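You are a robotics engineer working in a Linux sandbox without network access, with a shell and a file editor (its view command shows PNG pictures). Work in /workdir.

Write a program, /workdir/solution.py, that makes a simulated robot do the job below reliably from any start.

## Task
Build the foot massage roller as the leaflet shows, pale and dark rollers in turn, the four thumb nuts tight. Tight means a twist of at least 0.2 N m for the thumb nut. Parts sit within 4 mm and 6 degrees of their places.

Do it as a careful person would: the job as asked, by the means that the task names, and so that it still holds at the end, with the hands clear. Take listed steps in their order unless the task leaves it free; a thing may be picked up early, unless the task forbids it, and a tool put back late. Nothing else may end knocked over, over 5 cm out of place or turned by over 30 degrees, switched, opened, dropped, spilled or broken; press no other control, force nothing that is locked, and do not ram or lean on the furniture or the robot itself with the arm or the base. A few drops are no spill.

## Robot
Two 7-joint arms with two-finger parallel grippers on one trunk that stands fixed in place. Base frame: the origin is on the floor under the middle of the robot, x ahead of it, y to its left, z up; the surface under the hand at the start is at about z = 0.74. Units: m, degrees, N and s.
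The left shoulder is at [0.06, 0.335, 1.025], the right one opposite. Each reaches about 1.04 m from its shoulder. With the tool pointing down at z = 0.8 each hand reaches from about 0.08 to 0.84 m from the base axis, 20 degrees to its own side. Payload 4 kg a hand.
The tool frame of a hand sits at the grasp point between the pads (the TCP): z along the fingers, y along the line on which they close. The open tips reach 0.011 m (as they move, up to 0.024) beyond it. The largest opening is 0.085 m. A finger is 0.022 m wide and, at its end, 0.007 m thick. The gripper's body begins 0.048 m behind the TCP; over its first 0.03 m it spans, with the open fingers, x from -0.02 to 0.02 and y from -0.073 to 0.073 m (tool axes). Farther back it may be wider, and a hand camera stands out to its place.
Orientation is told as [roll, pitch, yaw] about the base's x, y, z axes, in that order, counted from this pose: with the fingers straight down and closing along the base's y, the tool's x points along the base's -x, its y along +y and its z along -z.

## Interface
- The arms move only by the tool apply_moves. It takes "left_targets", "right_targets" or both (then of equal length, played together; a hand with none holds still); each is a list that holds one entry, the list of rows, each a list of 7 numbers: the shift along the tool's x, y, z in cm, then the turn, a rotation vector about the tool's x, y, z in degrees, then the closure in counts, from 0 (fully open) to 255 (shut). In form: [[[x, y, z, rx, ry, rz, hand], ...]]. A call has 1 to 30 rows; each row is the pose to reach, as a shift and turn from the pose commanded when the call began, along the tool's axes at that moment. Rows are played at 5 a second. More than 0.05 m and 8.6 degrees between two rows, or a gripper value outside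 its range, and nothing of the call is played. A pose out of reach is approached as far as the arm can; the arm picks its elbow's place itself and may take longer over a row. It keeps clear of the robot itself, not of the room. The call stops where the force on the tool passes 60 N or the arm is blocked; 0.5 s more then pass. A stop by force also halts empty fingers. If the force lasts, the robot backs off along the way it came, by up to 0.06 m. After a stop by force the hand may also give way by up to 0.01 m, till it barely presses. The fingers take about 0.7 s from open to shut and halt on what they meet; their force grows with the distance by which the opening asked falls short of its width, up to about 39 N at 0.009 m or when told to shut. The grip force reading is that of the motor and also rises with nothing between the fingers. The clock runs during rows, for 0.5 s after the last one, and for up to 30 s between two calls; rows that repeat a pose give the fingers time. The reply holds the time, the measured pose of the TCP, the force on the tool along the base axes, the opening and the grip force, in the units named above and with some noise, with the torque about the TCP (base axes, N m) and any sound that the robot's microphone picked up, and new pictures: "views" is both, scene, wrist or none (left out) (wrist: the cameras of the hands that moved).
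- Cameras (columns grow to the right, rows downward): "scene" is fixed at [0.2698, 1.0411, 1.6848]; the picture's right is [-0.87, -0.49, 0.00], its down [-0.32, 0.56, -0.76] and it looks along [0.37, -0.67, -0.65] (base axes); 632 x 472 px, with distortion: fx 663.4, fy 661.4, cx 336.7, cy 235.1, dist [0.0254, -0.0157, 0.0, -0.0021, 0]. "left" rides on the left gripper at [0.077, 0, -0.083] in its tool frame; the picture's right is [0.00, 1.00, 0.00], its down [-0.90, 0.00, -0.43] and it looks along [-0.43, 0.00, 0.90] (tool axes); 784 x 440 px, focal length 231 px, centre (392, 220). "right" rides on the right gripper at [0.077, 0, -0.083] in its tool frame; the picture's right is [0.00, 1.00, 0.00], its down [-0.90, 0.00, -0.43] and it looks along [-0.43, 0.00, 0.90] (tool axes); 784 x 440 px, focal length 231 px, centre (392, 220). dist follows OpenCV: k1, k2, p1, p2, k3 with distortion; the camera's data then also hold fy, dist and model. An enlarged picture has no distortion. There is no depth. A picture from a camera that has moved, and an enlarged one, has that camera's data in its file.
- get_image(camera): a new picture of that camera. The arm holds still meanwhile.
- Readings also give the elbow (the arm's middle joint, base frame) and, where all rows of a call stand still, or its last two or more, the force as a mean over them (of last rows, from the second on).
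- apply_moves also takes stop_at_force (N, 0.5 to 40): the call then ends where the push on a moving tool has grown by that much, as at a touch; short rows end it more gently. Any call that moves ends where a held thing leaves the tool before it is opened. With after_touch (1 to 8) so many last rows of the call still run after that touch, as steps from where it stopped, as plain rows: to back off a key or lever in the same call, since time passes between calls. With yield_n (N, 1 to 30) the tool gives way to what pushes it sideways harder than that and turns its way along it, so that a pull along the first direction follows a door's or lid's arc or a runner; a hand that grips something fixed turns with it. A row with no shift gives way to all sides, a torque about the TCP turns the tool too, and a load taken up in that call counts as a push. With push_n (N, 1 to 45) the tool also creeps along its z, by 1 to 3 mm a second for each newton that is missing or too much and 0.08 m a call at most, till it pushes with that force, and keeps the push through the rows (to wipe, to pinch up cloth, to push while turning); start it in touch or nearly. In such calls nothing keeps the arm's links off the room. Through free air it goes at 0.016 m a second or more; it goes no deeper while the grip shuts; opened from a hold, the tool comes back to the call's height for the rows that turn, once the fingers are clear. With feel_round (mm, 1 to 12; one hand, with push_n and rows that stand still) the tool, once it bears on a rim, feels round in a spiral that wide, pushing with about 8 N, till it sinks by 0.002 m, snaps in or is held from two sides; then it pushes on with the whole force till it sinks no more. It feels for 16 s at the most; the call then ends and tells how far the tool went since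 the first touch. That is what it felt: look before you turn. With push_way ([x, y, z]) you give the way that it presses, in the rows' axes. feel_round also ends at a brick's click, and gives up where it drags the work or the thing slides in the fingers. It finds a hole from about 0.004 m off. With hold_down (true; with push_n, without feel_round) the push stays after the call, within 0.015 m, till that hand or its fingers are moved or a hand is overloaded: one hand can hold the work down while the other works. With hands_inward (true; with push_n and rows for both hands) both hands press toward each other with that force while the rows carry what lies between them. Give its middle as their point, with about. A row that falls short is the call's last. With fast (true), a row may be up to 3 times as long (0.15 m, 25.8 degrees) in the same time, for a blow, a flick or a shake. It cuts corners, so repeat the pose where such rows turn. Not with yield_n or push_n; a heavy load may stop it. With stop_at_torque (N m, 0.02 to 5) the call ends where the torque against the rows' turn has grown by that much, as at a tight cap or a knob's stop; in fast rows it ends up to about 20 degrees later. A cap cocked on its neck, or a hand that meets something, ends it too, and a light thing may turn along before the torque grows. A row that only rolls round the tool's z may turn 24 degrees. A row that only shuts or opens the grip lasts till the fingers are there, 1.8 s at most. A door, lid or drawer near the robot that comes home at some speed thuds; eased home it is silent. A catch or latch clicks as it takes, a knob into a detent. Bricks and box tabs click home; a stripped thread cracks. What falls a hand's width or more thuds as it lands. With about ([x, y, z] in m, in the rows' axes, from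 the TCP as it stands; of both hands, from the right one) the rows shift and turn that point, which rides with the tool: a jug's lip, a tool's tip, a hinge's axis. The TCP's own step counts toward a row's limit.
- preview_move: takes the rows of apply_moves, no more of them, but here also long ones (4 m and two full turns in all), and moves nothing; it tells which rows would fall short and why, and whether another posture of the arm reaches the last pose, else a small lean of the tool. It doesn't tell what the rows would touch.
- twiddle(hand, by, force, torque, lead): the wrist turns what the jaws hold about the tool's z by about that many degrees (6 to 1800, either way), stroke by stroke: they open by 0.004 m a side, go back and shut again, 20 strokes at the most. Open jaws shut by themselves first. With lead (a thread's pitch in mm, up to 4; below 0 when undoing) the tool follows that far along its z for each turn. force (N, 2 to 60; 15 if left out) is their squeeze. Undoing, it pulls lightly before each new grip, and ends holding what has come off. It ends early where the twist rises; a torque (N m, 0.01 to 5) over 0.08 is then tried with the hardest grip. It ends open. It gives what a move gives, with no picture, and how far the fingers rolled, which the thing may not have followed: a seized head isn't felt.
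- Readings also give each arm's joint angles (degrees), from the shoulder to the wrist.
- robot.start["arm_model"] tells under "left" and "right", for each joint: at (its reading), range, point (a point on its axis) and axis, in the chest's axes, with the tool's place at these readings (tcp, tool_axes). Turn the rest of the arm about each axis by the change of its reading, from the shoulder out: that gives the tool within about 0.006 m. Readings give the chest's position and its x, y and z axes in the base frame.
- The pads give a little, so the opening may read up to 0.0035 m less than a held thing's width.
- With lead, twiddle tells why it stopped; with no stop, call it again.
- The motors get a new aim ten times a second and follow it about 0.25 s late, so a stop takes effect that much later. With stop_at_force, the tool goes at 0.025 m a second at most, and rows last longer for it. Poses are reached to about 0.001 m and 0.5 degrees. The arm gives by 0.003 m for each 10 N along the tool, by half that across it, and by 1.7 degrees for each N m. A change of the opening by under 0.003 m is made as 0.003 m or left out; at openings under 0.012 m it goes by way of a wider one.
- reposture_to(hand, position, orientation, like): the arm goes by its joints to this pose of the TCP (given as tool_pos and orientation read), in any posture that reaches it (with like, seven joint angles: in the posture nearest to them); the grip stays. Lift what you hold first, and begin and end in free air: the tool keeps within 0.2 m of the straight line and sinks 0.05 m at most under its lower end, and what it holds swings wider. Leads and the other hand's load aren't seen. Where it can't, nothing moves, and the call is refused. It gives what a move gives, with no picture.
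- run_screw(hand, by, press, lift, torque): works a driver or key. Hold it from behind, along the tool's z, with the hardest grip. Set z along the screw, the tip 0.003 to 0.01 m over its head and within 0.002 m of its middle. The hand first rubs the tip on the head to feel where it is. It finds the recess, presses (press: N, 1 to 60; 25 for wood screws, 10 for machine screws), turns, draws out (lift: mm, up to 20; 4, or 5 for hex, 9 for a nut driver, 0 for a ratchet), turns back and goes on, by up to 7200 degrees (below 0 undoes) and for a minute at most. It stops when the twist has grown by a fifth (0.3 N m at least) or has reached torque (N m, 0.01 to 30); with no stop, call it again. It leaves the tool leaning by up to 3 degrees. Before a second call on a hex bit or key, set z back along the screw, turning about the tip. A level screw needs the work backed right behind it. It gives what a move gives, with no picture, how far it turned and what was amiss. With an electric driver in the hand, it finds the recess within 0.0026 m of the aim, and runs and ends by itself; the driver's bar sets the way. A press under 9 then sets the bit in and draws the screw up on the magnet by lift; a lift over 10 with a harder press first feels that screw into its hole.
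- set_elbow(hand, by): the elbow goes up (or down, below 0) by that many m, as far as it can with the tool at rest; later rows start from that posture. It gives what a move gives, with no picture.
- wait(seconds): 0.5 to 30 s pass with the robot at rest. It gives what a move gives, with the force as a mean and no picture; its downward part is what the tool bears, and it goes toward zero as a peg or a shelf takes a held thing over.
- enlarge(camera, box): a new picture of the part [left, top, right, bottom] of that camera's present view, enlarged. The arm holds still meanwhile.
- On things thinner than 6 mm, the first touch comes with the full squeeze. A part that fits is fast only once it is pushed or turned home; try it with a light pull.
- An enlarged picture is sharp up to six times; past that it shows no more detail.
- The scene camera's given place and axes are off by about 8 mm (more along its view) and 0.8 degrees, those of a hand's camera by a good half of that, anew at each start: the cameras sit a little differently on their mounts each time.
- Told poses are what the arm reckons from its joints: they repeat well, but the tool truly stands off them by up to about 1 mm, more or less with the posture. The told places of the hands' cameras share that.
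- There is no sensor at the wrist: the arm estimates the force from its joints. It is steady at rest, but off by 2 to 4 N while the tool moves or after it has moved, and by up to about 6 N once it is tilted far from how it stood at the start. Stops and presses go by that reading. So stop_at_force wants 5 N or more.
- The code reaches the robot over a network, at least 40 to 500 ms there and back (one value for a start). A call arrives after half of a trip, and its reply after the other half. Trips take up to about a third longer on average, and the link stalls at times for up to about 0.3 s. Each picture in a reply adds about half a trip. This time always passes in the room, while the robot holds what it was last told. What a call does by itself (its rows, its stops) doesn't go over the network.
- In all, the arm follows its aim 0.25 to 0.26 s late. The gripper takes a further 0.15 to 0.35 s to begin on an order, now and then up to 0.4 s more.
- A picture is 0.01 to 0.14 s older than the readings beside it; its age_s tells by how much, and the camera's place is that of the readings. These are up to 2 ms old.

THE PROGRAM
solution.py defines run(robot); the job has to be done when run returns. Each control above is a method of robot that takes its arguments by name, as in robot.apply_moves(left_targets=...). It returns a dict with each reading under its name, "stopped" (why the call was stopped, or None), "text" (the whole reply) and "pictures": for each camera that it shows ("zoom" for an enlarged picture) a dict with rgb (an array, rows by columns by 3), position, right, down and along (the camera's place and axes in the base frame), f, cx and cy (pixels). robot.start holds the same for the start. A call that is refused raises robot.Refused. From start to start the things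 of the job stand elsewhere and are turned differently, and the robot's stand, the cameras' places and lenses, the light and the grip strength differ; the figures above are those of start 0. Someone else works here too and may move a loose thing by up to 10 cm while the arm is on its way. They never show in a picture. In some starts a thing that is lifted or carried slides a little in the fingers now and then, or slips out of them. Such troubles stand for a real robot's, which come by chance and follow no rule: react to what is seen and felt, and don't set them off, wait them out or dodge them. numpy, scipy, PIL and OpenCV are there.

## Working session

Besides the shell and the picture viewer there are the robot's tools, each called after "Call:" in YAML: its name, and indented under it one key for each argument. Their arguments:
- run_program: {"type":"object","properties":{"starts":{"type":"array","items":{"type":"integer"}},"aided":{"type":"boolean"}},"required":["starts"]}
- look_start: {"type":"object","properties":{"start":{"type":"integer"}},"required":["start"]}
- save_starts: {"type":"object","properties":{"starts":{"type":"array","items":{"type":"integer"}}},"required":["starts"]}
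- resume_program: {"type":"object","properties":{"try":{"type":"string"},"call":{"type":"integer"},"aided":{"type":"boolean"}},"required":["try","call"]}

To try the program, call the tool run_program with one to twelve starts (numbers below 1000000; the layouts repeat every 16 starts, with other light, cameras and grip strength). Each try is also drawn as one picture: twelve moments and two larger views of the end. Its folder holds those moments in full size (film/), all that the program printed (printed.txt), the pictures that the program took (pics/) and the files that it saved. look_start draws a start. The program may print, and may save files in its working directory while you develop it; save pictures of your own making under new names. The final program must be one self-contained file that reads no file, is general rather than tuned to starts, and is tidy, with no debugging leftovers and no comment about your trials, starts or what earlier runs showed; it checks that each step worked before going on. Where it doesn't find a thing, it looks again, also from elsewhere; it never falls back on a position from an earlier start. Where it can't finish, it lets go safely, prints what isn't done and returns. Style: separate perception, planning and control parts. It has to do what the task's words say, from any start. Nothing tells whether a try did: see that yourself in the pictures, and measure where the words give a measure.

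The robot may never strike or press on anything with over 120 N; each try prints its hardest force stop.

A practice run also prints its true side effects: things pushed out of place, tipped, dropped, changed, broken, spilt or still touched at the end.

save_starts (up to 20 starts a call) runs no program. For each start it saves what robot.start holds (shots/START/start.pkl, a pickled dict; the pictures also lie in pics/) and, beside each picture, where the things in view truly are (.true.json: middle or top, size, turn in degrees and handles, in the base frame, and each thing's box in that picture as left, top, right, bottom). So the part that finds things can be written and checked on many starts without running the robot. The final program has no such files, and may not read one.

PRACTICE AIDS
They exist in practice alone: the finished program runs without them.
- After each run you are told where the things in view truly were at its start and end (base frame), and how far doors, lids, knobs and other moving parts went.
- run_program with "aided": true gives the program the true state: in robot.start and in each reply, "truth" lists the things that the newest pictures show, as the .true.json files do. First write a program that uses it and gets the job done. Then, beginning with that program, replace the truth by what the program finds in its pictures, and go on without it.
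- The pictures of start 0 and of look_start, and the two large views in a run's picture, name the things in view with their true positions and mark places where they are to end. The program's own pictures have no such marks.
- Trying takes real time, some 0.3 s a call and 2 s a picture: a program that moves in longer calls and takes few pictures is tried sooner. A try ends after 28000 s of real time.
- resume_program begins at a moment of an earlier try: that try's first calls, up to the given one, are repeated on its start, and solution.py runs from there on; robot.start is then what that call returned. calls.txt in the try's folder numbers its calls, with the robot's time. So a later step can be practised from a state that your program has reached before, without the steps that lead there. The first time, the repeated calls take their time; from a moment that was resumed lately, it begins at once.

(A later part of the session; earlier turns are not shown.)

```bash
cd /workdir && cat src/a_kit.py src/b_see.py
```

```text
"""Builds the foot massage roller with two arms and their hand cameras.

Lengths are in metres, angles in degrees, places in the robot's base frame.
"""
from contextlib import suppress
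from dataclasses import dataclass, replace
from functools import cache
from itertools import product

import cv2
import numpy as np
from scipy.spatial.transform import Rotation

# --------------------------------------------------------------------------------------
# The kit and the gripper
# --------------------------------------------------------------------------------------

X, Y, UP = np.eye(3)
TABLE = 0.74
FEET = 0.002
STUD_X, STUD_Y, STUD_TIP = 0.128, 0.060, 0.810
NOTCHES = (-0.10, -0.05, 0.0, 0.05, 0.10)
KIT = {"bar": 2, "rail": 2, "pale": 3, "dark": 2, "nut": 4}
HALF = {
    "base": np.array([0.145, 0.075, 0.008]),
    "bar": np.array([0.145, 0.011, 0.015]),
    "rail": np.array([0.145, 0.011, 0.006]),
    "pale": np.array([0.047, 0.014, 0.014]),
    "dark": np.array([0.047, 0.014, 0.014]),
    "nut": np.array([0.013, 0.013, 0.007]),
    "stud": np.array([0.003, 0.003, 0.026]),
    "cradle": np.array([0.040, 0.025, 0.006]),
}
BEAMS, ROLLERS = ("bar", "rail"), ("pale", "dark")
CRADLE_LIFT = 0.008
UPRIGHT, ON_RIM, ON_HEAD = range(3)


def unit(vectors):
    return vectors / np.linalg.norm(vectors, axis=-1, keepdims=True)


def dot(a, b):
    return (a * b).sum(-1)


def spin(yaw):
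    return Rotation.from_euler("z", yaw, degrees=True).as_matrix()


def wrap(angle, period=360.0):
    return (angle + period / 2) % period - period / 2


@dataclass(eq=False)
class Part:
    """A piece of the kit; its length lies along the first of its axes.

    A nut also has a posture: upright, on its rim with its top facing along that axis, or on its head.
    """

    kind: str
    centre: np.ndarray
    axes: np.ndarray
    posture: int = UPRIGHT

    @property
    def half(self):
        return HALF[self.kind][::-1] if self.posture == ON_RIM else HALF[self.kind]

    @property
    def round(self):
        return self.kind == "nut" and self.posture != ON_RIM

    @property
    def yaw(self):
        return np.degrees(np.arctan2(self.axes[1, 0], self.axes[0, 0]))

    @property
    def tilt(self):
        return np.degrees(np.arccos(np.clip(self.axes[2, 2], -1, 1)))

    def to_world(self, points):
        return np.asarray(points) @ self.axes.T + self.centre

    def to_local(self, points):
        return (points - self.centre) @ self.axes

    @property
    def top(self):
        return self.centre[2] + np.abs(self.axes[2]) @ self.half

    @property
    def foot(self):
        return 2 * self.centre[2] - self.top

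    def rim(self):
        """Points round the part's footprint."""
        corners = np.array([[1, 1, 0], [-1, 1, 0], [-1, -1, 0], [1, -1, 0]]) * self.half
        return self.to_world(np.linspace(corners, np.roll(corners, 1, 0), int(self.half[0] / 0.01) + 2).reshape(-1, 3))

    def distance(self, points):
        """How far points lie from the part's footprint as seen from above; below 0 inside it."""
        flat = np.abs((points - self.centre) @ spin(self.yaw))[..., :2]
        if self.round:
            return np.linalg.norm(flat, axis=-1) - self.half[0]
        beyond = flat - self.half[:2]
        return np.linalg.norm(np.maximum(beyond, 0), axis=-1) + np.minimum(beyond.max(-1), 0)

    def spacing(self, other):
        return min(self.distance(other.rim()).min(), other.distance(self.rim()).min())

    def overlaps(self, other):
        """Whether two parts would take up the same room."""
        spine = self.to_world(np.outer(np.linspace(-0.8, 0.8, 25), self.half[0] * X))
        return other.distance(spine).min() < 0.003 and min(self.top, other.top) - max(self.foot, other.foot) > 0.007


def lying(kind, x, y, yaw, lift=0.0, posture=UPRIGHT):
    """A part that lies level on the table, or that much above it."""
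    part = Part(kind, np.array([x, y, TABLE + lift + (FEET if kind == "base" else 0.0)]), spin(yaw), posture)
    return replace(part, centre=part.centre + part.half[2] * UP)


def fingertip(gap):
    """How far the fingers reach beyond the TCP at an opening."""
    return np.interp(gap, [0.03, 0.06, 0.085], [0.024, 0.020, 0.011])


def gripper_blocks(gap):
    """The gripper as convex blocks: each is two faces (half x, least y, most y, z) in tool axes."""
    inner, tip = gap / 2, fingertip(gap)
    pad = (0.011, inner, inner + 0.007, tip), (0.011, inner, inner + 0.014, tip - 0.0375)
    knuckle = (0.014, inner, inner + 0.014, tip - 0.0375), (0.020, inner - 0.002, inner + 0.033, tip - 0.046)
    link = knuckle[1], (0.020, 0.008, 0.068, -0.070)
    palm = (0.020, 0.0, 0.040, -0.054), (0.0375, 0.0, 0.073, -0.085)
    return [np.array([[sx * half, sy * y, z] for half, *ys, z in faces for sx in (-1, 1) for y in ys])
            for faces in (pad, knuckle, link, palm) for sy in (-1, 1)]


# --------------------------------------------------------------------------------------
# Perception
# --------------------------------------------------------------------------------------

SIDE, END, RIM, HOLE, NOTCH = range(5)
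LYING = np.array([0.01, 0.01, 1e-5, 1e-5, 1e-5, 0.1])
ANYHOW = np.array([0.01, 0.01, 0.01, 1e-5, 0.1, 0.1])
TUMBLED = np.array([0.01, 0.01, 1e-5, 1e-5, 1e-5, 0.3])
RESTING = np.array([0.001, 0.001, 1e-5, 1e-5, 1e-5, 0.005])
SEATED = np.array([0.003, 0.003, 0.003, 1e-5, 0.03, 0.03])
LEAST_SUPPORT = {"base": 0.42, "bar": 0.55, "rail": 0.55, "pale": 0.35, "dark": 0.45, "nut": 0.4}
POSTURE_HANDICAP = {UPRIGHT: 0.0, ON_RIM: -0.1, ON_HEAD: 0.18}
MOUNT_DOUBT = np.array([0.004, 0.004, 0.008, 0.008, 0.008, 0.008])


class Camera:
    """What is learnt about a hand camera: its error of mounting, and the table's colour in it."""

    def __init__(self):
        self.error = np.zeros(6)
        self.margin = 0.007
        self.table = None


class View:
    """A picture of a hand camera, with the places of camera and gripper when it was taken."""

    def __init__(self, camera, picture, eye, gripper):
        self.camera, self.told_eye, self.gripper = camera, eye, gripper
        self.told_axes = Rotation.from_matrix(
            np.column_stack([picture[name] for name in ("right", "down", "along")])).as_matrix()
        self.rgb = cv2.GaussianBlur(picture["rgb"].astype(np.float32), (0, 0), 0.7) + 4
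        self.focal, self.middle = picture["f"], np.array([picture["cx"], picture["cy"]]) - 0.5
        self.correct()

    def correct(self):
        """Takes over the camera's error of mounting, and marks what the gripper hides."""
        error = self.camera.error
        self.eye = self.told_eye + self.told_axes @ error[:3]
        self.axes = self.told_axes @ Rotation.from_rotvec(error[3:]).as_matrix()
        self.unhidden = np.ones(self.rgb.shape[:2], np.float32)
        around = self.camera.margin * np.array(list(product((-1, 1), (-1, 1), [0]))) @ self.axes.T
        for block in self.gripper:
            corners = self.project((block[:, None] + around).reshape(-1, 3))
            cv2.fillConvexPoly(self.unhidden, cv2.convexHull(corners.astype(np.int32)), 0)

    def depth(self, points):
        return np.maximum((points - self.eye) @ self.axes[:, 2], 1e-3)

    def project(self, points):
        flat = (points - self.eye) @ self.axes[:, :2]
        return flat / self.depth(points)[..., None] * self.focal + self.middle

    def colours(self, pixels):
        return cv2.remap(self.rgb, np.clip(pixels, -9, 999).astype(np.float32), None,
                         cv2.INTER_LINEAR, borderMode=cv2.BORDER_REPLICATE)

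    def shows(self, pixels):
        return cv2.remap(self.unhidden, np.clip(pixels, -9, 999).astype(np.float32), None,
                         cv2.INTER_NEAREST) > 0

    def tones(self, colours):
        """How much redder, yellower and lighter than the table the colours are."""
        red, green, blue = np.moveaxis(np.log(colours / self.camera.table), -1, 0)
        return red - green, green - blue, green


def floor_plan(middle, half, cell, z):
    """A level grid of points."""
    xs, ys = (np.arange(m - h, m + h, cell) for m, h in zip(middle, half))
    return np.stack(np.broadcast_arrays(xs[:, None], ys[None], z), -1)


def table_colour(views):
    """The table's colour: the least red of the common colours in front of the robot."""
    grid = floor_plan((0.72, 0.0), (0.15, 0.5), 0.005, TABLE)
    colours = np.vstack([view.colours(view.project(grid))[view.shows(view.project(grid))] for view in views])
    redness = np.log(colours[:, 0] / colours[:, 1])
    return np.median(colours[redness < np.percentile(redness, 10) + 0.1], 0)


def ramp(values, zero, one):
    return np.clip((values - zero) / (one - zero), 0, 1)


def likeness(kind, red, yellow, light):
    """How well tones suit a kind of thing, from 0 to 1."""
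    if kind == "table":
        return ramp(red, 0.24, 0.16) * ramp(yellow, 0.32, 0.22) * ramp(light, -1.9, -1.7)
    if kind == "assembly":
        return 1 - likeness("table", red, yellow, light)
    if kind == "rail":
        return ramp(red, 0.47, 0.56) * ramp(yellow, 0.6, 0.45)
    if kind == "dark":
        return ramp(red, 0.20, 0.30) * ramp(light, -0.3, -0.5) * ramp(yellow + 0.1 * light, 0.13, 0.03)
    if kind == "nut":
        return np.maximum(ramp(yellow, 0.35, 0.5), ramp(light, 0.55, 0.7))
    return ramp(red, 0.18, 0.27) * ramp(red, 0.60, 0.50) * ramp(yellow, 0.55, 0.4) * ramp(yellow, -0.05, 0.03)


def edge(points, tangent, face, other_face, radius, sort):
    """Rows that tell a rounded edge: the core's points, their tangent and the two faces that meet there."""
    columns = np.broadcast_arrays(points, tangent, face, other_face)
    return np.hstack([*columns, np.tile([radius, sort], (len(columns[0]), 1))])


def line(middle, way, half):
    return middle + np.outer(np.linspace(-half, half, max(int(half / 0.002), 4) + 2)[1:-1], way)


def ring(axis, count=24):
    """Radial and tangent directions round an axis."""
    angles = np.arange(count)[:, None] * 2 * np.pi / count
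    radial = np.cos(angles) * np.roll(axis, 1) + np.sin(angles) * np.roll(axis, 2)
    return radial, np.cross(axis, radial)


def box_edges(half, radius):
    core = half - radius
    return [edge(line(core * (s * np.roll(way, 1) + t * np.roll(way, 2)), way, core @ way),
                 way, s * np.roll(way, 1), t * np.roll(way, 2), radius, SIDE if way[0] else END)
            for way, s, t in product(np.eye(3), (-1, 1), (-1, 1))]


def hole_edge(middle, radius):
    radial, tangent = ring(UP, 16)
    return edge(middle + radius * radial, tangent, UP, -radial, 0.0, HOLE)


def notch_edges(top):
    return [edge(line(top + (notch + s * 0.0058) * X, Y, 0.010), Y, UP, -s * X, 0.0, NOTCH)
            for notch, s in product(NOTCHES, (-1, 1))]


def nut_edges(posture):
    """The edges of a nut, which is a knurled disc on a narrower collar."""
    if posture == ON_RIM:
        radial, tangent = ring(X, 32)
        edges = [edge(x * X + radius * radial, tangent, np.sign(x) * X, radial, 0.0, RIM if x == -0.007 else SIDE)
                 for x, radius in ((0.0068, 0.0126), (-0.003, 0.0126), (-0.007, 0.0086))]
        edges += [edge(-0.007 * X + 0.0086 * radial, tangent, radial, -X, 0.0, SIDE)]
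        return edges + [edge(line(0.002 * X, X, 0.005), X, UP, s * Y, 0.0127, RIM) for s in (-1, 1)]
    radial, tangent = ring(UP, 32)
    rims = ((0.0065, 0.0126),) if posture == UPRIGHT else ((0.003, 0.0126), (0.007, 0.0086))
    return [edge(z * UP + radius * radial, tangent, UP, radial, 0.0, RIM) for z, radius in rims] + [hole_edge(0.007 * UP, 0.0025)]


@cache
def edge_model(kind, posture):
    """All edges of a kind of part that can show in a picture, in its own axes."""
    half = HALF[kind]
    top = half[2] * UP
    if kind == "base":
        edges = box_edges(half + [0.0001, 0.0002, 0.0], 0.003)
    elif kind in ROLLERS:
        radial, tangent = ring(X, 48)
        edges = [edge(s * 0.0438 * X + 0.0105 * radial, tangent, radial, s * X, 0.0035, END) for s in (-1, 1)]
        edges += [edge(line(0, X, 0.043), X, UP, s * Y, 0.013, RIM) for s in (-1, 1)]
    elif kind == "nut":
        edges = nut_edges(posture)
    elif kind == "rail":
        edges = box_edges(half + [0.0001, -0.0001, 0.0], 0.0015)
    else:
        box = np.vstack(box_edges(half - [0.0003, 0.0, 0.0], 0.0005))
        edges = [box[(np.abs(box[:, :1] - NOTCHES).min(1) > 0.009) | (box[:, 2] < 0)], *notch_edges(top)]
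    if kind in BEAMS:
        edges += [hole_edge(top + s * STUD_X * X, 0.0037) for s in (-1, 1)]
    return np.vstack(edges)


def behind(points, eye, part, others):
    """Which points of a part the others hide from the eye, or nearly."""
    hidden = np.zeros(len(points), bool)
    for other in (other for other in others if other is not part):
        start = other.to_local(eye)
        ray = other.to_local(points) - start + 1e-12
        ends = (np.array([-1, 1])[:, None, None] * (other.half + [0.002, 0.002, 0.0]) - start) / ray
        enters, leaves = ends.min(0).max(1), ends.max(0).min(1)
        hidden |= (enters < leaves) & (enters < 0.99) & (leaves > 0)
    return hidden


def outline(part, view, others):
    """The points of a part's edges that a view should show, their outward normals and their sorts."""
    model = edge_model(part.kind, part.posture)
    points, tangent, face, other_face = np.split(model[:, :12], 4, axis=1)
    radius, sort = model[:, 12:].T
    sight = part.to_local(view.eye) - points
    two_sided = (sort == RIM) | (sort == HOLE)
    normals = unit(np.cross(tangent, sight))
    normals *= np.sign(dot(normals, other_face + face * ~two_sided[:, None]))[:, None]
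    shown = np.where(two_sided, dot(face, sight) > 0, (dot(face, sight) > 0) != (dot(other_face, sight) > 0))
    points = part.to_world(points + normals * radius[:, None])
    shown &= view.shows(view.project(points)[None])[0] & (dot(unit(points - view.eye), view.axes[:, 2]) > 0.45)
    shown[shown] = ~behind(points[shown], view.eye, part, others)
    return points[shown], normals[shown] @ part.axes.T, sort[shown]


def in_sight(part, view, others):
    return len(outline(part, view, others)[0]) > 24


def find_edges(view, kind, pixels, across, sorts, span):
    """Searches across an outline for the edge in the picture: its offset in pixels, and a weight for it."""
    steps = np.arange(-np.ceil(span) - 3, np.ceil(span) + 3.1, 0.5)
    places = pixels[:, None] + across[:, None] * steps[:, None]
    sideways = 1.5 * across[:, None, ::-1] * [1, -1]
    profile = sum(view.colours(places + side * sideways) for side in (-1, 0, 1)) / 3
    inside, outside = profile[:, :-10], profile[:, 10:]
    slope = cv2.GaussianBlur(profile[:, 6:-4] - profile[:, 4:-6], (7, 1), 1.2)
    slope /= np.linalg.norm(profile.mean(1), axis=1)[:, None, None]
    backdrop = unit(outside)
    lighter = dot(slope, backdrop)
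    hue = np.linalg.norm(slope - lighter[..., None] * backdrop, axis=2)
    on_table = likeness("table", *view.tones(outside)) > 0.5
    if kind == "base":
        strength = hue * on_table
    else:
        strength = np.where((sorts >= HOLE)[:, None], -0.4 * lighter, np.hypot(hue, 0.25 * lighter))
    strength *= (likeness("table", *view.tones(inside)) < 0.5) | (view.tones(inside)[2] > 0.55)
    strength *= view.shows(places[:, :-10]) & view.shows(places[:, 10:])
    before, here, after = strength[:, :-2], strength[:, 1:-1], strength[:, 2:]
    peaks = here * ((here >= before) & (here >= after) & (before > 0) & (after > 0))
    best = np.argmax(peaks * np.exp(-0.7 * (steps[6:-6] / span) ** 2), 1)
    before, here, after, peak, clear = (a[np.arange(len(best)), best] for a in (before, here, after, peaks, on_table[:, 1:-1]))
    offset = steps[6:-6][best] + 0.25 * np.clip((after - before) / (2 * here - before - after + 1e-9), -1, 1)
    return offset, ramp(peak, 0.008, 0.025) * np.where(clear | (sorts >= HOLE), 1.0, 0.5)


def edge_terms(part, view, others, search):
    """Along a part's outline: sorts of edge, offsets to the picture, weights, and slopes by part and by camera."""
    points, normals, sorts = outline(part, view, others)
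    if len(points) < 4:
        return sorts[:0], np.zeros(0), np.zeros(0), np.zeros((0, 6)), np.zeros((0, 6))
    pixels, scale = view.project(points), view.focal / view.depth(points)
    across = unit(normals @ view.axes[:, :2])
    span = np.clip(search * np.median(scale), 2.0, 24.0)
    offsets, weights = find_edges(view, part.kind, pixels, across, sorts, span)
    weights /= 1 + (offsets / max(span / 3, 0.6)) ** 2
    slopes = np.column_stack([across, -dot(across, pixels - view.middle) / view.focal]) @ view.axes.T * scale[:, None]
    by_part = np.hstack([slopes @ part.axes, np.cross(points - part.centre, slopes) @ part.axes])
    by_camera = -np.hstack([slopes @ view.axes, np.cross(points - view.eye, slopes) @ view.axes])
    return sorts, offsets, weights, by_part, by_camera


def fit(parts, views, others=(), doubt=LYING, search=0.008, calibrate=False):
    """Shifts and turns parts, within the doubt on each of their axes, until their outlines lie on the views' edges.

    With calibrate, the error of the views' camera is found along with them.
    """
    camera = views[0].camera
    doubts = np.concatenate([MOUNT_DOUBT] + [doubt] * len(parts))
    gone = np.concatenate([camera.error * calibrate, np.zeros(6 * len(parts))])
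    for share in (1, 1, 0.6, 0.4, 0.25, 0.15, 0.1, 0.0):
        normal, pull = np.diag(doubts ** -2.0), -gone / doubts ** 2
        for (index, part), view in product(enumerate(parts, 1), views):
            _, offsets, weights, by_part, by_camera = edge_terms(part, view, others, search * share)
            slopes, columns = np.hstack([by_camera * calibrate, by_part]), np.r_[0:6, 6 * index:6 * index + 6]
            normal[np.ix_(columns, columns)] += slopes.T * weights @ slopes
            pull[columns] += slopes.T @ (weights * offsets)
        step = np.linalg.solve(normal, pull)
        gone += step
        for part, change in zip(parts, step[6:].reshape(-1, 6)):
            part.centre = part.to_world(change[:3])
            part.axes = part.axes @ Rotation.from_rotvec(change[3:]).as_matrix()
        if calibrate:
            camera.error = gone[:6].copy()
            for view in views:
                view.correct()


def support(part, views, others=()):
    """The share of a part's outline that the views bear out; the edges that fix it lengthwise count on their own."""
    terms = [edge_terms(part, view, others, 0.0) for view in views]
    sorts, offsets, weights = (np.concatenate([term[i] for term in terms]) for i in range(3))
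    met = (np.abs(offsets) < 1.2) & (weights > 0.1)
    lengthwise = met[sorts == (HOLE if part.kind == "bar" else END)]
    return min(met.sum() / max(len(met), 12), lengthwise.mean() + 0.2 if len(lengthwise) >= 4 else 1.0)


def top_view(kind, views, grid, cell):
    """How much each cell of a grid looks like a kind of part from all sides, and whether it was seen."""
    least, seen = np.ones(grid.shape[:2], np.float32), np.zeros(grid.shape[:2], bool)
    for view in views:
        pixels = view.project(grid)
        shown = view.shows(pixels) & (unit(view.eye - grid)[..., 2] > 0.6)
        like = cv2.GaussianBlur(likeness(kind, *view.tones(view.colours(pixels))).astype(np.float32), (0, 0), 0.002 / cell)
        least = np.where(shown, np.minimum(least, like), least)
        seen |= shown
    return least * seen, seen


def ribbing(views, grid, cell):
    """The fine ups and downs of lightness on wood, from the view that looks most steeply on each cell."""
    best, steepest = np.zeros(grid.shape[:2], np.float32), np.zeros(grid.shape[:2])
    for view in views:
        pixels = view.project(grid)
        steep = unit(view.eye - grid)[..., 2] * view.shows(pixels)
        light = view.tones(view.colours(pixels))[2].astype(np.float32)
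        ripple = np.clip(light - cv2.GaussianBlur(light, (0, 0), 0.003 / cell), -0.1, 0.1) * 10
        best, steepest = np.where(steep > steepest, ripple, best), np.maximum(steep, steepest)
    return best


def candidates(kind, views, middle, radius, lift=0.0, look=None):
    """Likely places of parts of a kind that lie at some height within a radius, best first."""
    length, width, height = HALF[kind]
    cell = 0.0015 if kind == "pale" else 0.002
    z = lying(kind, 0, 0, 0, lift).centre[2] + height * (0.8 if kind in ROLLERS else 1.0)
    grid = floor_plan(middle, np.add(radius, length + 0.02), cell, z)
    like, seen = top_view(look or kind, views, grid, cell)
    layers = np.dstack([like, seen] + ([like * ribbing(views, grid, cell)] if kind == "pale" else [])).astype(np.float32)
    size, found = np.array(grid.shape[:2]) * cell / 2, []
    for yaw in [0] if kind == "nut" else range(-90, 90, 3 if length > 0.1 else 6):
        axes = spin(yaw)[:2, :2]
        local = floor_plan((0, 0), np.abs(axes.T) @ size, cell, 0.0)[..., :2]
        places = local @ axes.T + middle[:2]
        turned = cv2.remap(layers, ((places - grid[0, 0, :2]) / cell)[..., ::-1].astype(np.float32), None, cv2.INTER_LINEAR)

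        def mean(layer, along, across, shift=(0, 0)):
            box = [2 * int(half / cell) + 1 for half in (across, along)]
            return np.roll(cv2.blur(layer, box), np.rint(np.divide(shift, cell)).astype(int), (0, 1))

        def share(*box):
            sums = mean(turned[..., :2], *box)
            return sums[..., 0] / (sums[..., 1] + 0.1)

        ends = 0.3 * sum(share(0.003, width, (s * (length + 0.006), 0)) for s in (-1, 1))
        if kind == "pale":
            phase = local[..., :1] * 2 * np.pi * 6 / length - [0, np.pi / 2]
            waves = (turned[..., 2:] * np.cos(phase)).astype(np.float32)
            score = 2 * np.linalg.norm(mean(waves, length, width - 0.003), axis=2) * (1 - ends)
        else:
            sides = [share(length, 0.003, (0, s * (width + 0.006))) for s in (-1, 1)]
            score = share(length - 0.002, width - 0.002) - np.maximum(*sides) - ends
        score *= (np.abs(places - middle[:2]) < radius).all(2)
        peaks = (score == cv2.dilate(score, np.ones((15, 15)))) & (score > 0.2)
        found += [(value, *place, yaw) for value, place in zip(score[peaks], places[peaks])]
    kept = []
    for value, x, y, yaw in sorted(found, reverse=True):
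        part = lying(kind, x, y, yaw, lift)
        if not any(part.overlaps(other) for other in kept):
            kept.append(part)
    return kept[:8]


def looks_right(part, views, others=()):
    """Whether a part's top has the colour of its kind, and a pale roller its ribs, in the view that shows it best."""
    length, width, height = part.half
    if part.round:
        local = ring(UP)[0] * 0.007 + height * UP
    else:
        local = np.vstack([line(0.9 * height * UP + s * 0.4 * width * Y, X, length) for s in (-1, 0, 1)])
        local = np.vstack([local + 0.0013 * step * X for step in (-1, 0, 1)])
    points = part.to_world(local)
    sights = [view.shows(view.project(points)[None])[0] & ~behind(points, view.eye, part, others) for view in views]
    view, shown = max(zip(views, sights), key=lambda pair: pair[1].sum() * unit(pair[0].eye - part.centre)[2])
    if shown.mean() < 0.2:
        return False
    tones = view.tones(view.colours(view.project(points[shown])[None])[0])
    if part.kind == "pale":
        waves = np.exp(2j * np.pi * local[shown, 0] * 6 / length)
        if abs(((tones[2] - tones[2].mean()) * waves).mean()) < 0.025:
            return False
    return likeness(part.kind, *tones).mean() > 0.5


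def track(part, views, others, doubt=LYING, search=0.006):
    """Fits a part to the views if they show it near its place, and tells whether they do."""
    trial, others = replace(part), [other for other in others if other is not part]
    fit([trial], views, others, doubt, search)
    share = support(trial, views, others)
    plain = part.kind == "base" or (share > 0.7 and part.kind not in ROLLERS)
    if share < LEAST_SUPPORT[part.kind] or not (plain or looks_right(trial, views, others)):
        return False
    part.centre, part.axes = trial.centre, trial.axes
    return True


def spill(part, views):
    """The share of a part's edges that would lie over bare table in the views, were the part a little smaller."""
    points = part.to_world(0.92 * edge_model(part.kind, part.posture)[:, :3])
    tones = [view.tones(view.colours(view.project(points)[None])) for view in views]
    return np.mean([likeness("table", red, yellow, light) * (light < 0.5) for red, yellow, light in tones])


def tell_posture(nut, views, others):
    """Gives a nut the posture that the views bear out best. From close by it mirrors too much to tell a rim."""
    others = [other for other in others if other is not nut]
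    afar = np.linalg.norm(views[0].eye - nut.centre) > 0.16
    ways = [(0, UPRIGHT), (0, ON_HEAD)] + [(yaw, ON_RIM) for yaw in range(0, 360, 30) if afar]
    trials = [lying("nut", *nut.centre[:2], yaw, nut.foot - TABLE, posture) for yaw, posture in ways]
    for trial in trials:
        fit([trial], views, others, TUMBLED, 0.006)
    best = max(trials, key=lambda trial: support(trial, views, others) - 2 * afar * spill(trial, views)
               + POSTURE_HANDICAP[trial.posture] + 0.06 * (trial.posture == nut.posture))
    if afar or nut.round:
        nut.centre, nut.axes, nut.posture = best.centre, best.axes, best.posture


def picture_shift(part, moved, view):
    """By how many pixels the fore end of a part's top shifts in a view when the part moves."""
    end = part.half * [0.88, 0.0, 1.0]
    return np.linalg.norm(view.project(moved.to_world(end)) - view.project(part.to_world(end)))


def nearest(views, part):
    return sorted(views, key=lambda view: np.linalg.norm(view.eye - part.centre))[:4]


def is_new(part, things, eye):
    """Whether a part is none of the known things, nor the double of one along the line of sight."""
    return not any(part.overlaps(thing) or (thing.kind == part.kind and behind(thing.centre[None], eye, thing, [part])[0])
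                   for thing in things)


def discover(kind, views, middle, radius, known):
    """Yields the loose parts of a kind within a radius that are not among the things known so far."""
    levels = (CRADLE_LIFT, 0.0) if kind in ROLLERS else (0.0,)
    for lift in (levels[0], 0.018, 0.038, 0.058):
        for part in candidates(kind, views, middle, radius, lift):
            close = nearest(views, part)
            if not is_new(part, known(), close[0].eye):
                continue
            if kind == "nut":
                tell_posture(part, close, known())
            if not (track(part, close, known(), ANYHOW, 0.010) and looks_right(part, close, known())):
                continue
            level = min((lying(kind, *part.centre[:2], part.yaw, lift, part.posture) for lift in levels),
                        key=lambda lain: abs(lain.centre[2] - part.centre[2]))
            if abs(level.foot - part.foot) + abs(level.top - part.top) < 0.010 and track(level, close, known()):
                part = level
            borne = part.foot < TABLE + 0.013 or any(thing.kind != "nut" and thing.spacing(part) < 0 for thing in known())
            if borne and is_new(part, known(), close[0].eye):
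                yield part


def bare_table(views, grid):
    """Which cells of a grid some view shows as bare table."""
    bare = np.zeros(grid.shape[:2], bool)
    for view in views:
        pixels = view.project(grid)
        red, yellow, light = view.tones(view.colours(pixels))
        bare |= view.shows(pixels) & (red < 0.1) & (yellow < 0.25) & (light > -1.2)
    return bare
```

```bash
cd /workdir && cat src/c_plan.py src/d_control.py
```

```text
# --------------------------------------------------------------------------------------
# Planning
# --------------------------------------------------------------------------------------

LEFT, RIGHT = 1, -1
SHOULDER = np.array([0.06, 0.335, 1.025])
WRIST_TO_TCP, WRIST_REACH = 0.3095, 0.722
CAMERA_PLACE = np.array([0.077, 0.0, -0.083])
FINGERS_DOWN = np.diag([-1.0, 1.0, -1.0])
TRAVEL = 0.865
LOOK_DOWN = 25.0
LEAST_YAW, MOST_YAW = 40.0, 240.0
SQUARE = -90.0
TURNED_PITCH = 68.0


class Setback(Exception):
    """A step did not go as planned; place tells where to look."""

    def __init__(self, what, place=None):
        super().__init__(what)
        self.place = place


@dataclass(frozen=True, eq=False)
class Pose:
    """A pose of a TCP. The fingers lean by the pitch towards 'ahead', the side that bears the camera."""

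    point: np.ndarray
    yaw: float
    pitch: float

    @property
    def axes(self):
        return Rotation.from_euler("yz", [self.pitch, self.yaw], degrees=True).as_matrix() @ FINGERS_DOWN

    def shifted(self, by):
        return replace(self, point=self.point + by)

    def at_height(self, z):
        return self.shifted((z - self.point[2]) * UP)

    def towards(self, other, share):
        return Pose(*(a + share * (b - a) for a, b in (
            (self.point, other.point), (self.yaw, other.yaw), (self.pitch, other.pitch))))

    def within_reach(self, side):
        wrists = [pose.point - WRIST_TO_TCP * self.axes[:, 2] for pose in (self, self.at_height(TRAVEL))]
        return np.linalg.norm(wrists - SHOULDER * [1, side, 1], axis=1).max() < WRIST_REACH


def ahead(yaw):
    return -spin(yaw)[:, 0]


def pose_of(point, axes, near_yaw):
    yaw = near_yaw + wrap(np.degrees(np.arctan2(-axes[0, 1], axes[1, 1])) - near_yaw)
    return Pose(point, yaw, np.degrees(np.arctan2(axes[:, 2] @ ahead(yaw), -axes[2, 2])))


def home_pose(side):
    return Pose(np.array([0.48, 0.45 * side, 1.0]), 140.0 * side, 10.0)


def viewpoint(x, y, height, yaw, pitch=LOOK_DOWN):
    """The pose that puts a hand's camera so high over a point of the table."""
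    pose = Pose(np.array([x, y, TABLE + height]), yaw, pitch)
    return pose.shifted(-pose.axes @ CAMERA_PLACE)


def survey_poses(side, sweep):
    """A row of views over one half of the table; each sweep looks from elsewhere."""
    x, height, first = ((0.70, 0.32, 0.47), (0.61, 0.28, 0.54), (0.77, 0.30, 0.42))[sweep]
    return [viewpoint(x, side * y, height, 180 * side) for y in np.linspace(first, 0.04, 4)]


def calibration_poses(side, base):
    """Views of the base with the hand turned and leant in many ways."""
    x, y, _ = base.centre
    poses = [viewpoint(x + dx, y + side * dy, height, side * yaw, pitch) for yaw, pitch, dx, dy, height in (
        (180, 25, -0.10, 0.06, 0.24), (135, 25, -0.12, 0.10, 0.24), (90, 25, -0.08, 0.12, 0.24),
        (100, 0, -0.12, 0.20, 0.22), (50, 0, -0.19, 0.16, 0.22), (5, 0, -0.22, 0.10, 0.22))]
    return [pose for pose in poses if pose.within_reach(side)]


@dataclass(frozen=True)
class Grip:
    """How a kind of part is held: the hand's pitch, the fingers' height over its foot, the TCP's offset along it."""

    pitch: float
    rise: float
    offset: float
    width: float


GRIPS = {
    "bar": Grip(LOOK_DOWN, 0.006, 0.0, 0.022),
    "rail": Grip(LOOK_DOWN, 0.002, 0.022, 0.022),
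    "pale": Grip(LOOK_DOWN, 0.007, -0.005, 0.028),
    "dark": Grip(LOOK_DOWN, 0.007, -0.005, 0.028),
    "nut": Grip(0.0, 0.003, 0.0, 0.0255),
}
TURNING_GRIPS = {ON_RIM: Grip(0.0, 0.003, 0.005, 0.0255), ON_HEAD: Grip(-15.0, 0.002, 0.003, 0.0255)}


def grip_for(part):
    return TURNING_GRIPS.get(part.posture, GRIPS[part.kind])


@dataclass(frozen=True)
class Grasp:
    """One way to take a part."""

    side: int
    yaw: float
    pitch: float
    shift: float = 0.0
    spare: float = 0.014

    def opening(self, kind):
        return GRIPS[kind].width + self.spare

    def pose(self, part):
        grip = grip_for(part)
        along = grip.offset + self.shift - 0.0003 * (self.pitch - grip.pitch)
        if part.round:
            yaw, spot = self.yaw, part.centre + along * ahead(self.yaw)
        else:
            yaw = self.yaw + wrap(part.yaw - self.yaw, 180)
            spot = part.to_world(along * np.sign(part.axes[:, 0] @ ahead(yaw)) * X)
        lean = np.radians(self.pitch)
        height = grip.rise - part.half[2] + 0.024 * np.cos(lean) + 0.011 * np.sin(lean)
        return Pose(spot + height * UP, yaw, self.pitch)


@dataclass(frozen=True)
class Seat:
    """A place on the base for one part, with the hand that fills it and that hand's yaw when the base is square."""

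    name: str
    kind: str
    x: float
    y: float
    z: float
    side: int
    yaw: float

    def hand_yaw(self, base):
        return self.side * self.yaw + base.yaw - SQUARE

    def part_on(self, base):
        x, y, _ = base.to_world([self.x, self.y, 0.0])
        return Part(self.kind, np.array([x, y, self.z]), spin(self.hand_yaw(base) + 180))

    def has_seated(self, part, base):
        """Whether a part lies all the way down in this seat."""
        wanted = self.part_on(base)
        return (part.kind == self.kind and np.linalg.norm(part.centre - wanted.centre) < 0.0035
                and abs(part.top - wanted.top) < 0.004 and (self.kind == "nut" or abs(wrap(part.yaw - wanted.yaw, 180)) < 4))

    def has_taken(self, part, base):
        """Whether a part is seated here, or is a nut that is on this stud at any height."""
        return self.has_seated(part, base) or (
            part.kind == self.kind == "nut" and self.part_on(base).distance(part.centre) < -0.005)

    def hand_pose(self, base):
        return Grasp(self.side, self.hand_yaw(base), GRIPS[self.kind].pitch).pose(self.part_on(base))


ROWS = (("far", STUD_Y), ("near", -STUD_Y))
SEATS = (
    *(Seat(f"{row} bar", "bar", 0.0, y, 0.773, LEFT, 90) for row, y in ROWS),
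    *(Seat(f"pale roller in notch {i + 1}", "pale", NOTCHES[i], 0.0, 0.782, RIGHT, 180) for i in (0, 2, 4)),
    *(Seat(f"dark roller in notch {i + 1}", "dark", NOTCHES[i], 0.0, 0.782, RIGHT, 180) for i in (1, 3)),
    *(Seat(f"{row} rail", "rail", 0.0, y, 0.794, LEFT, 90) for row, y in ROWS),
    *(Seat(f"{row} {end} nut", "nut", -side * STUD_X, y, 0.807, side, 90)
      for end, side in (("left", LEFT), ("right", RIGHT)) for row, y in ROWS),
)


def studs_on(base):
    return [Part("stud", base.to_world([x, y, STUD_TIP - HALF["stud"][2] - base.centre[2]]), base.axes)
            for x, y in product((-STUD_X, STUD_X), (-STUD_Y, STUD_Y))]


def seats_within_reach(base):
    return abs(base.yaw - SQUARE) < 12 and all(seat.hand_pose(base).within_reach(seat.side) for seat in SEATS)


def drawing_pose(base, side):
    """The pose in which a hand pinches the near stud on its side."""
    x, y, _ = base.to_world([-side * STUD_X, -STUD_Y, 0.0])
    return Pose(np.array([x, y, STUD_TIP - 0.010]), 180 * side + base.yaw - SQUARE, LOOK_DOWN)


def base_path(base, goal, count=8):
    return [lying("base", *place) for place in np.linspace(
        (*base.centre[:2], base.yaw), (*goal.centre[:2], goal.yaw), count)]


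@cache
def hand_cloud(opening):
    """Points all over the gripper, the wrist behind it and its camera, in tool axes."""
    wrist = np.array([[sx * 0.046, sy * 0.046, z] for z in (-0.10, -0.26) for sx, sy in product((-1, 1), repeat=2)])
    camera = np.array([[x, y, z] for z in (-0.065, -0.11) for x, y in product((0.04, 0.095), (-0.05, 0.05))])
    shares = np.linspace(0, 1, 5)[:, None, None]
    faces = [block[:4] + shares * (block[4:] - block[:4]) for block in [*gripper_blocks(opening), wrist, camera]]
    return np.vstack([(face + np.roll(face, step, 1)) / 2 for face in faces for step in (0, 1, 2)]).reshape(-1, 3)


def clearance(pose, opening, obstacles):
    """How far the hand stays from the obstacles when it comes straight down to a pose."""
    cloud = hand_cloud(opening) @ pose.axes.T + pose.point
    return min(np.maximum(thing.distance(cloud), cloud[:, 2] - thing.top).min() for thing in obstacles)


def grasp_for(part, side, obstacles, proper):
    """The best way for a hand to take a part, or None.

    A proper grasp is one from which the part can be seated, or a nut turned towards upright.
    """
    grip = grip_for(part)
    if part.round:
        yaws = np.arange(45.0, 226.0, 15.0)
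    else:
        period = 360 if proper and part.posture == ON_RIM else 180
        yaws = [yaw for yaw in np.arange((side * part.yaw + 180) % period, MOST_YAW, period) if yaw >= LEAST_YAW]
    pitches = (grip.pitch,) if proper else (max(grip.pitch, 0.0), LOOK_DOWN, 40.0)
    shifts = (0.0, -0.025, 0.025, -0.075, 0.075, -0.11) if part.kind in BEAMS and not proper else (0.0,)
    obstacles = [thing for thing in obstacles if thing is not part]
    best, best_merit = None, -np.inf
    for yaw, pitch, shift, spare in product(yaws, pitches, shifts, (0.014, 0.008)):
        grasp = Grasp(side, side * yaw, pitch, shift, spare)
        pose = grasp.pose(part)
        if not pose.within_reach(side):
            continue
        room = clearance(pose, grasp.opening(part.kind), obstacles)
        merit = min(room, 0.008) + 0.6 * spare - 0.03 * abs(shift) - 1e-4 * pitch - 1e-5 * abs(yaw - 120)
        if room > 0.001 and merit > best_merit:
            best, best_merit = grasp, merit
    return best


def turning_pose(spot, side):
    """About the pose in which a hand lays a nut down on a spot, turned by a quarter."""
    return Pose(np.array([*spot.centre[:2], TABLE + 0.02]), 90.0 * side, TURNED_PITCH)


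class Scene:
    """What is known of the table: the base, the seats filled, the loose parts and the open ground."""

    MIDDLE, EXTENT, CELL = np.array([0.72, 0.03]), np.array([0.26, 0.62]), 0.005

    def __init__(self):
        self.base, self.filled, self.loose, self.cradles, self.room = None, [], [], [], None

    def built(self):
        return [self.base] + [seat.part_on(self.base) for seat in self.filled] if self.base else []

    def things(self):
        return self.built() + self.loose + self.cradles

    def obstacles(self):
        return self.things() + studs_on(self.base)

    def missing(self):
        """The kinds of which not all parts are accounted for."""
        kinds = [thing.kind for thing in self.things()]
        return [kind for kind, count in KIT.items() if kinds.count(kind) < count]

    def part_in(self, seat):
        return next((part for part in self.loose if seat.has_taken(part, self.base)), None)

    def find_base(self, views, middle, radius):
        """Follows the base, with all that is built on it, to where the views show it."""
        if self.base and track(self.base, nearest(views, self.base), self.things(), search=0.010):
            return
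        yaw = self.base.yaw if self.base else SQUARE
        for guess in candidates("base", views, middle, radius, look="assembly" if self.filled else None):
            base = lying("base", *guess.centre[:2], yaw + wrap(guess.yaw - yaw, 180))
            if track(base, nearest(views, base), [seat.part_on(base) for seat in self.filled], search=0.010):
                self.base = base
                return

    def review(self, views, parts):
        """Forgets those of the parts that the views do not show any more, and refines the places of the others."""
        for part in parts:
            if part.kind == "nut" and part.foot < TABLE + 0.005:
                tell_posture(part, nearest(views, part), self.things())
            doubt = LYING if part.top < TABLE + 0.037 and part.tilt < 1 else ANYHOW
            if not track(part, nearest(views, part), self.things(), doubt):
                self.loose.remove(part)

    def take_stock(self, views, middle, radius):
        """Adds the missing parts that the views show within a radius."""
        for kind in self.missing():
            for part in discover(kind, views, middle, radius, self.things):
                self.loose.append(part)
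                if kind not in self.missing():
                    break

    def map_ground(self, views):
        """Notes the rest under the rollers, and how far each place lies from the table's edges and strange things."""
        if not self.cradles:
            self.cradles = [lying("cradle", *part.centre[:2], part.yaw) for part in self.loose
                            if part.kind in ROLLERS and part.foot > TABLE + CRADLE_LIFT / 2]
        grid = floor_plan(self.MIDDLE, self.EXTENT, self.CELL, TABLE)
        ground = bare_table(views, grid)
        for thing in self.things():
            ground |= thing.distance(grid) < 0.015
        ground = cv2.morphologyEx(ground.astype(np.uint8), cv2.MORPH_CLOSE, np.ones((5, 5)))
        self.room = self.CELL * cv2.distanceTransform(np.pad(ground, 1), cv2.DIST_L2, 5)[1:-1, 1:-1]

    def ground_under(self, part):
        cells = np.rint((part.rim()[:, :2] - self.MIDDLE + self.EXTENT) / self.CELL).astype(int)
        return self.room[tuple(np.clip(cells, 0, np.array(self.room.shape) - 1).T)].min()

    def base_goal(self):
        """The nearest place for the base with all seats in reach and with room on the way there."""
        fixed = [thing for thing in self.loose + self.cradles if thing.kind != "nut"]

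        def cost(goal):
            way = min(step.spacing(thing) for step in base_path(self.base, goal, 4)[1:] for thing in fixed) if fixed else 1
            there = min([goal.spacing(thing) for thing in fixed] + [self.ground_under(goal)])
            return (np.linalg.norm(goal.centre - self.base.centre) - 2 * goal.centre[0]
                    + 20 * max(0.008 - way, 0) + 3 * max(0.03 - there, 0))

        goals = [lying("base", x, y, SQUARE) for x, y in product((0.64, 0.65, 0.66), np.arange(-0.08, 0.1, 0.01))]
        return min((goal for goal in goals if seats_within_reach(replace(goal, centre=goal.centre + 0.004 * X))), key=cost)

    def nut_in_the_way(self, goal):
        """The nearest nut that the base would meet on its way, or that could not be taken from beside it."""
        nuts = [part for part in self.loose if part.kind == "nut"
                and (goal.spacing(part) < 0.015 or min(step.spacing(part) for step in base_path(self.base, goal)[1:]) < 0.008)]
        return min(nuts, key=lambda nut: nut.centre[0], default=None)

    def free_spot(self, part, side, kept_free=()):
        """The nearest place on the table where a part can lie and be properly taken by a hand, or None.

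        A nut that is not upright needs room to be turned, and to roll.
        """
        others = [thing for thing in self.obstacles() if thing is not part] + list(kept_free)
        grid = floor_plan(self.MIDDLE, self.EXTENT, 0.01, TABLE).reshape(-1, 3)
        room = 0.02 if part.posture == UPRIGHT else 0.055
        grid = grid[np.min([thing.distance(grid) for thing in others], 0) > part.half[1] + room]
        for x, y, _ in grid[np.argsort(np.linalg.norm(grid - part.centre, axis=1))]:
            spot = lying(part.kind, x, y, 0.0, posture=part.posture)
            turn = turning_pose(spot, side)
            if (self.ground_under(spot) > room - 0.002 and min(spot.spacing(thing) for thing in others) > 0.02
                    and (part.posture == UPRIGHT or (turn.within_reach(side) and clearance(turn, 0.04, others) > 0.01))
                    and grasp_for(spot, side, others, True)):
                return spot
        return None

    def carrying_height(self, start, end, load):
        """The least height of the TCP at which the hand and its load (in tool axes) pass over all between two poses."""
        underside = load.rim() - load.half[2] * load.axes[:, 2]
        cloud = np.vstack([hand_cloud(0.03), underside, load.centre])
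        poses = [start.towards(end, share) for share in np.linspace(0, 1, 40)]
        swept = np.vstack([cloud @ pose.axes.T + pose.point * [1, 1, 0] for pose in poses])
        tops = [thing.top - swept[thing.distance(swept) < 0.008, 2].min(initial=1.0) for thing in self.obstacles()]
        return max(tops + [TABLE - swept[:, 2].min()]) + (0.012 if load.kind == "nut" else 0.020)


# --------------------------------------------------------------------------------------
# Control
# --------------------------------------------------------------------------------------

READY_JOINTS = [-9, 30, -17, 80, 8, 71, 85]
OPENINGS = ((0.0, 0.0089, 0.0184, 0.0312, 0.0451, 0.0583, 0.0725, 0.0852), (255, 230, 200, 160, 120, 80, 40, 0))
WIDE, SHUT = 0.085, 0.0
ROW_SHIFT, ROW_TURN, MOST_ROWS = 0.04, 7.0, 24


class Arm:
    """One arm with its gripper, its camera and the part that it holds."""

    def __init__(self, robot, side):
        self.robot, self.side, self.name = robot, side, "left" if side == LEFT else "right"
        self.camera, self.held, self.opening = Camera(), None, WIDE
        self.read(robot.start)
        self.camera_place = (robot.start["pictures"][self.name]["position"] - self.pose.point) @ self.axes

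    def read(self, reply):
        """Takes over a reply's readings. The last joint tells how far round the hand is wound."""
        point, angles, joints, self.gap = (
            reply[f"{self.name}_{name}"] for name in ("tool_pos", "orientation", "joint angles", "finger_gap"))
        self.axes = Rotation.from_euler("xyz", angles, degrees=True).as_matrix() @ FINGERS_DOWN
        self.pose = pose_of(np.array(point), self.axes, self.side * (160 - joints[6]))
        self.reply, self.stopped = reply, reply.get("stopped")

    def rows(self, poses):
        """Rows for poses, told from the present one."""
        closure = int(round(np.interp(self.opening, *OPENINGS)))
        return [[[*map(float, 100 * (pose.point - self.pose.point) @ self.axes),
                  *map(float, Rotation.from_matrix(self.axes.T @ pose.axes).as_rotvec(degrees=True)), closure]
                 for pose in poses]]

    def play(self, poses, look=False, **options):
        """Runs through poses in one call."""
        self.read(self.robot.apply_moves(
            **{f"{self.name}_targets": self.rows(poses)}, views="wrist" if look else "none", **options))
        if self.held and self.gap < GRIPS[self.held.kind].width - 0.004:
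            kind, self.held = self.held.kind, None
            raise Setback(f"the {kind} part slipped out", self.pose.point)
        if self.stopped and not options:
            raise Setback(f"the {self.name} arm stopped: {self.stopped}", self.pose.point)

    def way_to(self, pose, shift=ROW_SHIFT):
        turn = np.hypot(pose.yaw - self.pose.yaw, pose.pitch - self.pose.pitch)
        count = int(max(np.linalg.norm(pose.point - self.pose.point) / shift, turn / ROW_TURN)) + 1
        return [self.pose.towards(pose, (index + 1) / count) for index in range(count)]

    def move(self, pose, look=False, shift=ROW_SHIFT):
        """Goes straight to a pose through free air."""
        while len(way := self.way_to(pose, shift)) > MOST_ROWS:
            self.play(way[:MOST_ROWS])
        self.play(way + way[-1:] * look, look)

    def travel(self, pose, look=False):
        """Goes to a pose at or above the height of travel, rising first."""
        if self.pose.point[2] < TRAVEL - 0.003:
            self.move(self.pose.at_height(TRAVEL))
        self.move(pose, look)

    def look_from(self, pose):
        self.travel(pose, look=True)
        return self.view()

    def descend(self, pose, force, look=False):
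        """Goes slowly to a pose, and tells whether it met something before."""
        for _ in range(3):
            height = self.pose.point[2]
            self.play(self.way_to(pose, 0.004)[-30:], look, stop_at_force=force)
            if not self.stopped or self.pose.point[2] > height - 0.001:
                break
        return bool(self.stopped)

    def settle(self, pose, look=False):
        """Takes out what is left between the hand and a pose close by."""
        for _ in range(3):
            if np.linalg.norm((pose.point - self.pose.point)[:2]) < 0.00035 and abs(pose.yaw - self.pose.yaw) < 0.15:
                break
            self.play([self.pose.towards(pose, 0.7)])
        if look:
            self.play([self.pose], look)

    def work_in(self, pose, force, radius, sway):
        """Presses straight down while it circles round a pose and sways about the upright."""
        turns = np.linspace(0, 1, 27)
        circles = [replace(pose.shifted(radius * min(0.4 + share, 1) * spin(1080 * share)[:, 0]),
                           yaw=pose.yaw + sway * np.sin(4 * np.pi * share)) for share in turns]
        self.play(circles + [pose] * 3, push_n=force, push_way=[*map(float, -UP @ self.axes)])

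    def set_fingers(self, opening, look=False):
        self.opening = opening
        self.play([self.pose] * 3, look)

    def let_go(self, spare):
        width, self.held = GRIPS[self.held.kind].width, None
        self.set_fingers(width + spare)

    def run_down(self, by, torque, pitch):
        """Turns a nut on by strokes, as far as one call takes it."""
        self.held = None
        self.read(self.robot.twiddle(hand=self.name, by=by, force=15, torque=torque, lead=pitch))
        self.opening = max(self.gap, 0.038)

    def wring(self):
        """Turns the nut between the fingers on in small steps with the hardest grip; gives the twist that it bore."""
        def twists(count):
            for _ in range(count):
                self.play([replace(self.pose, yaw=self.pose.yaw - 4)] * 3)
                yield self.reply[f"{self.name}_torque"][2]

        idle = np.mean(list(twists(2)))
        self.set_fingers(SHUT)
        if abs(self.gap - GRIPS["nut"].width) > 0.003:
            raise Setback("the fingers have lost the nut", self.pose.point)
        borne = sorted(twists(8))[-3] - idle
        self.set_fingers(0.038)
        return borne

    def get_ready(self):
        """Brings the arm into the posture that all moves start from."""
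        home = home_pose(self.side)
        try:
            self.read(self.robot.reposture_to(hand=self.name, position=[0.5, 0.38 * self.side, home.point[2]],
                                              orientation=[0, 0, 90 * self.side], like=READY_JOINTS))
        except self.robot.Refused:
            pass
        self.travel(home)

    def go_home(self):
        home = home_pose(self.side)
        if np.linalg.norm(home.point - self.pose.point) > 0.02:
            self.travel(home)

    def view(self):
        """The picture that came with the last move."""
        gripper = [block @ self.axes.T + self.pose.point for block in gripper_blocks(self.gap)]
        return View(self.camera, self.reply["pictures"][self.name], self.pose.point + self.axes @ self.camera_place, gripper)

    @property
    def load(self):
        """The held part as it lies in the room."""
        return replace(self.held, centre=self.pose.point + self.axes @ self.held.centre, axes=self.axes @ self.held.axes)

    @load.setter
    def load(self, part):
        self.held = replace(part, centre=(part.centre - self.pose.point) @ self.axes, axes=self.axes.T @ part.axes)

    def pose_to_put(self, target, yaw, lift=0.0):
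        """The pose with about that yaw in which the held part lies on a target, or so high above it."""
        if target.kind == "nut":
            pose = Pose(target.centre, yaw, round(self.pose.pitch / 5) * 5 if target.posture == self.held.posture else TURNED_PITCH)
        else:
            yaw += wrap(target.yaw - yaw, 180)
            pose = pose_of(target.centre, spin(yaw + 180) @ self.held.axes.T, yaw)
        return pose.shifted(lift * UP - pose.axes @ self.held.centre)


def move_together(arms, ways, **options):
    """Plays a list of poses with each arm, side by side."""
    targets = {f"{arm.name}_targets": arm.rows(way) for arm, way in zip(arms, ways)}
    reply = arms[0].robot.apply_moves(**targets, views="none", **options)
    for arm in arms:
        arm.read(reply)
    if reply["stopped"]:
        raise Setback(f"the arms stopped: {reply['stopped']}")
```

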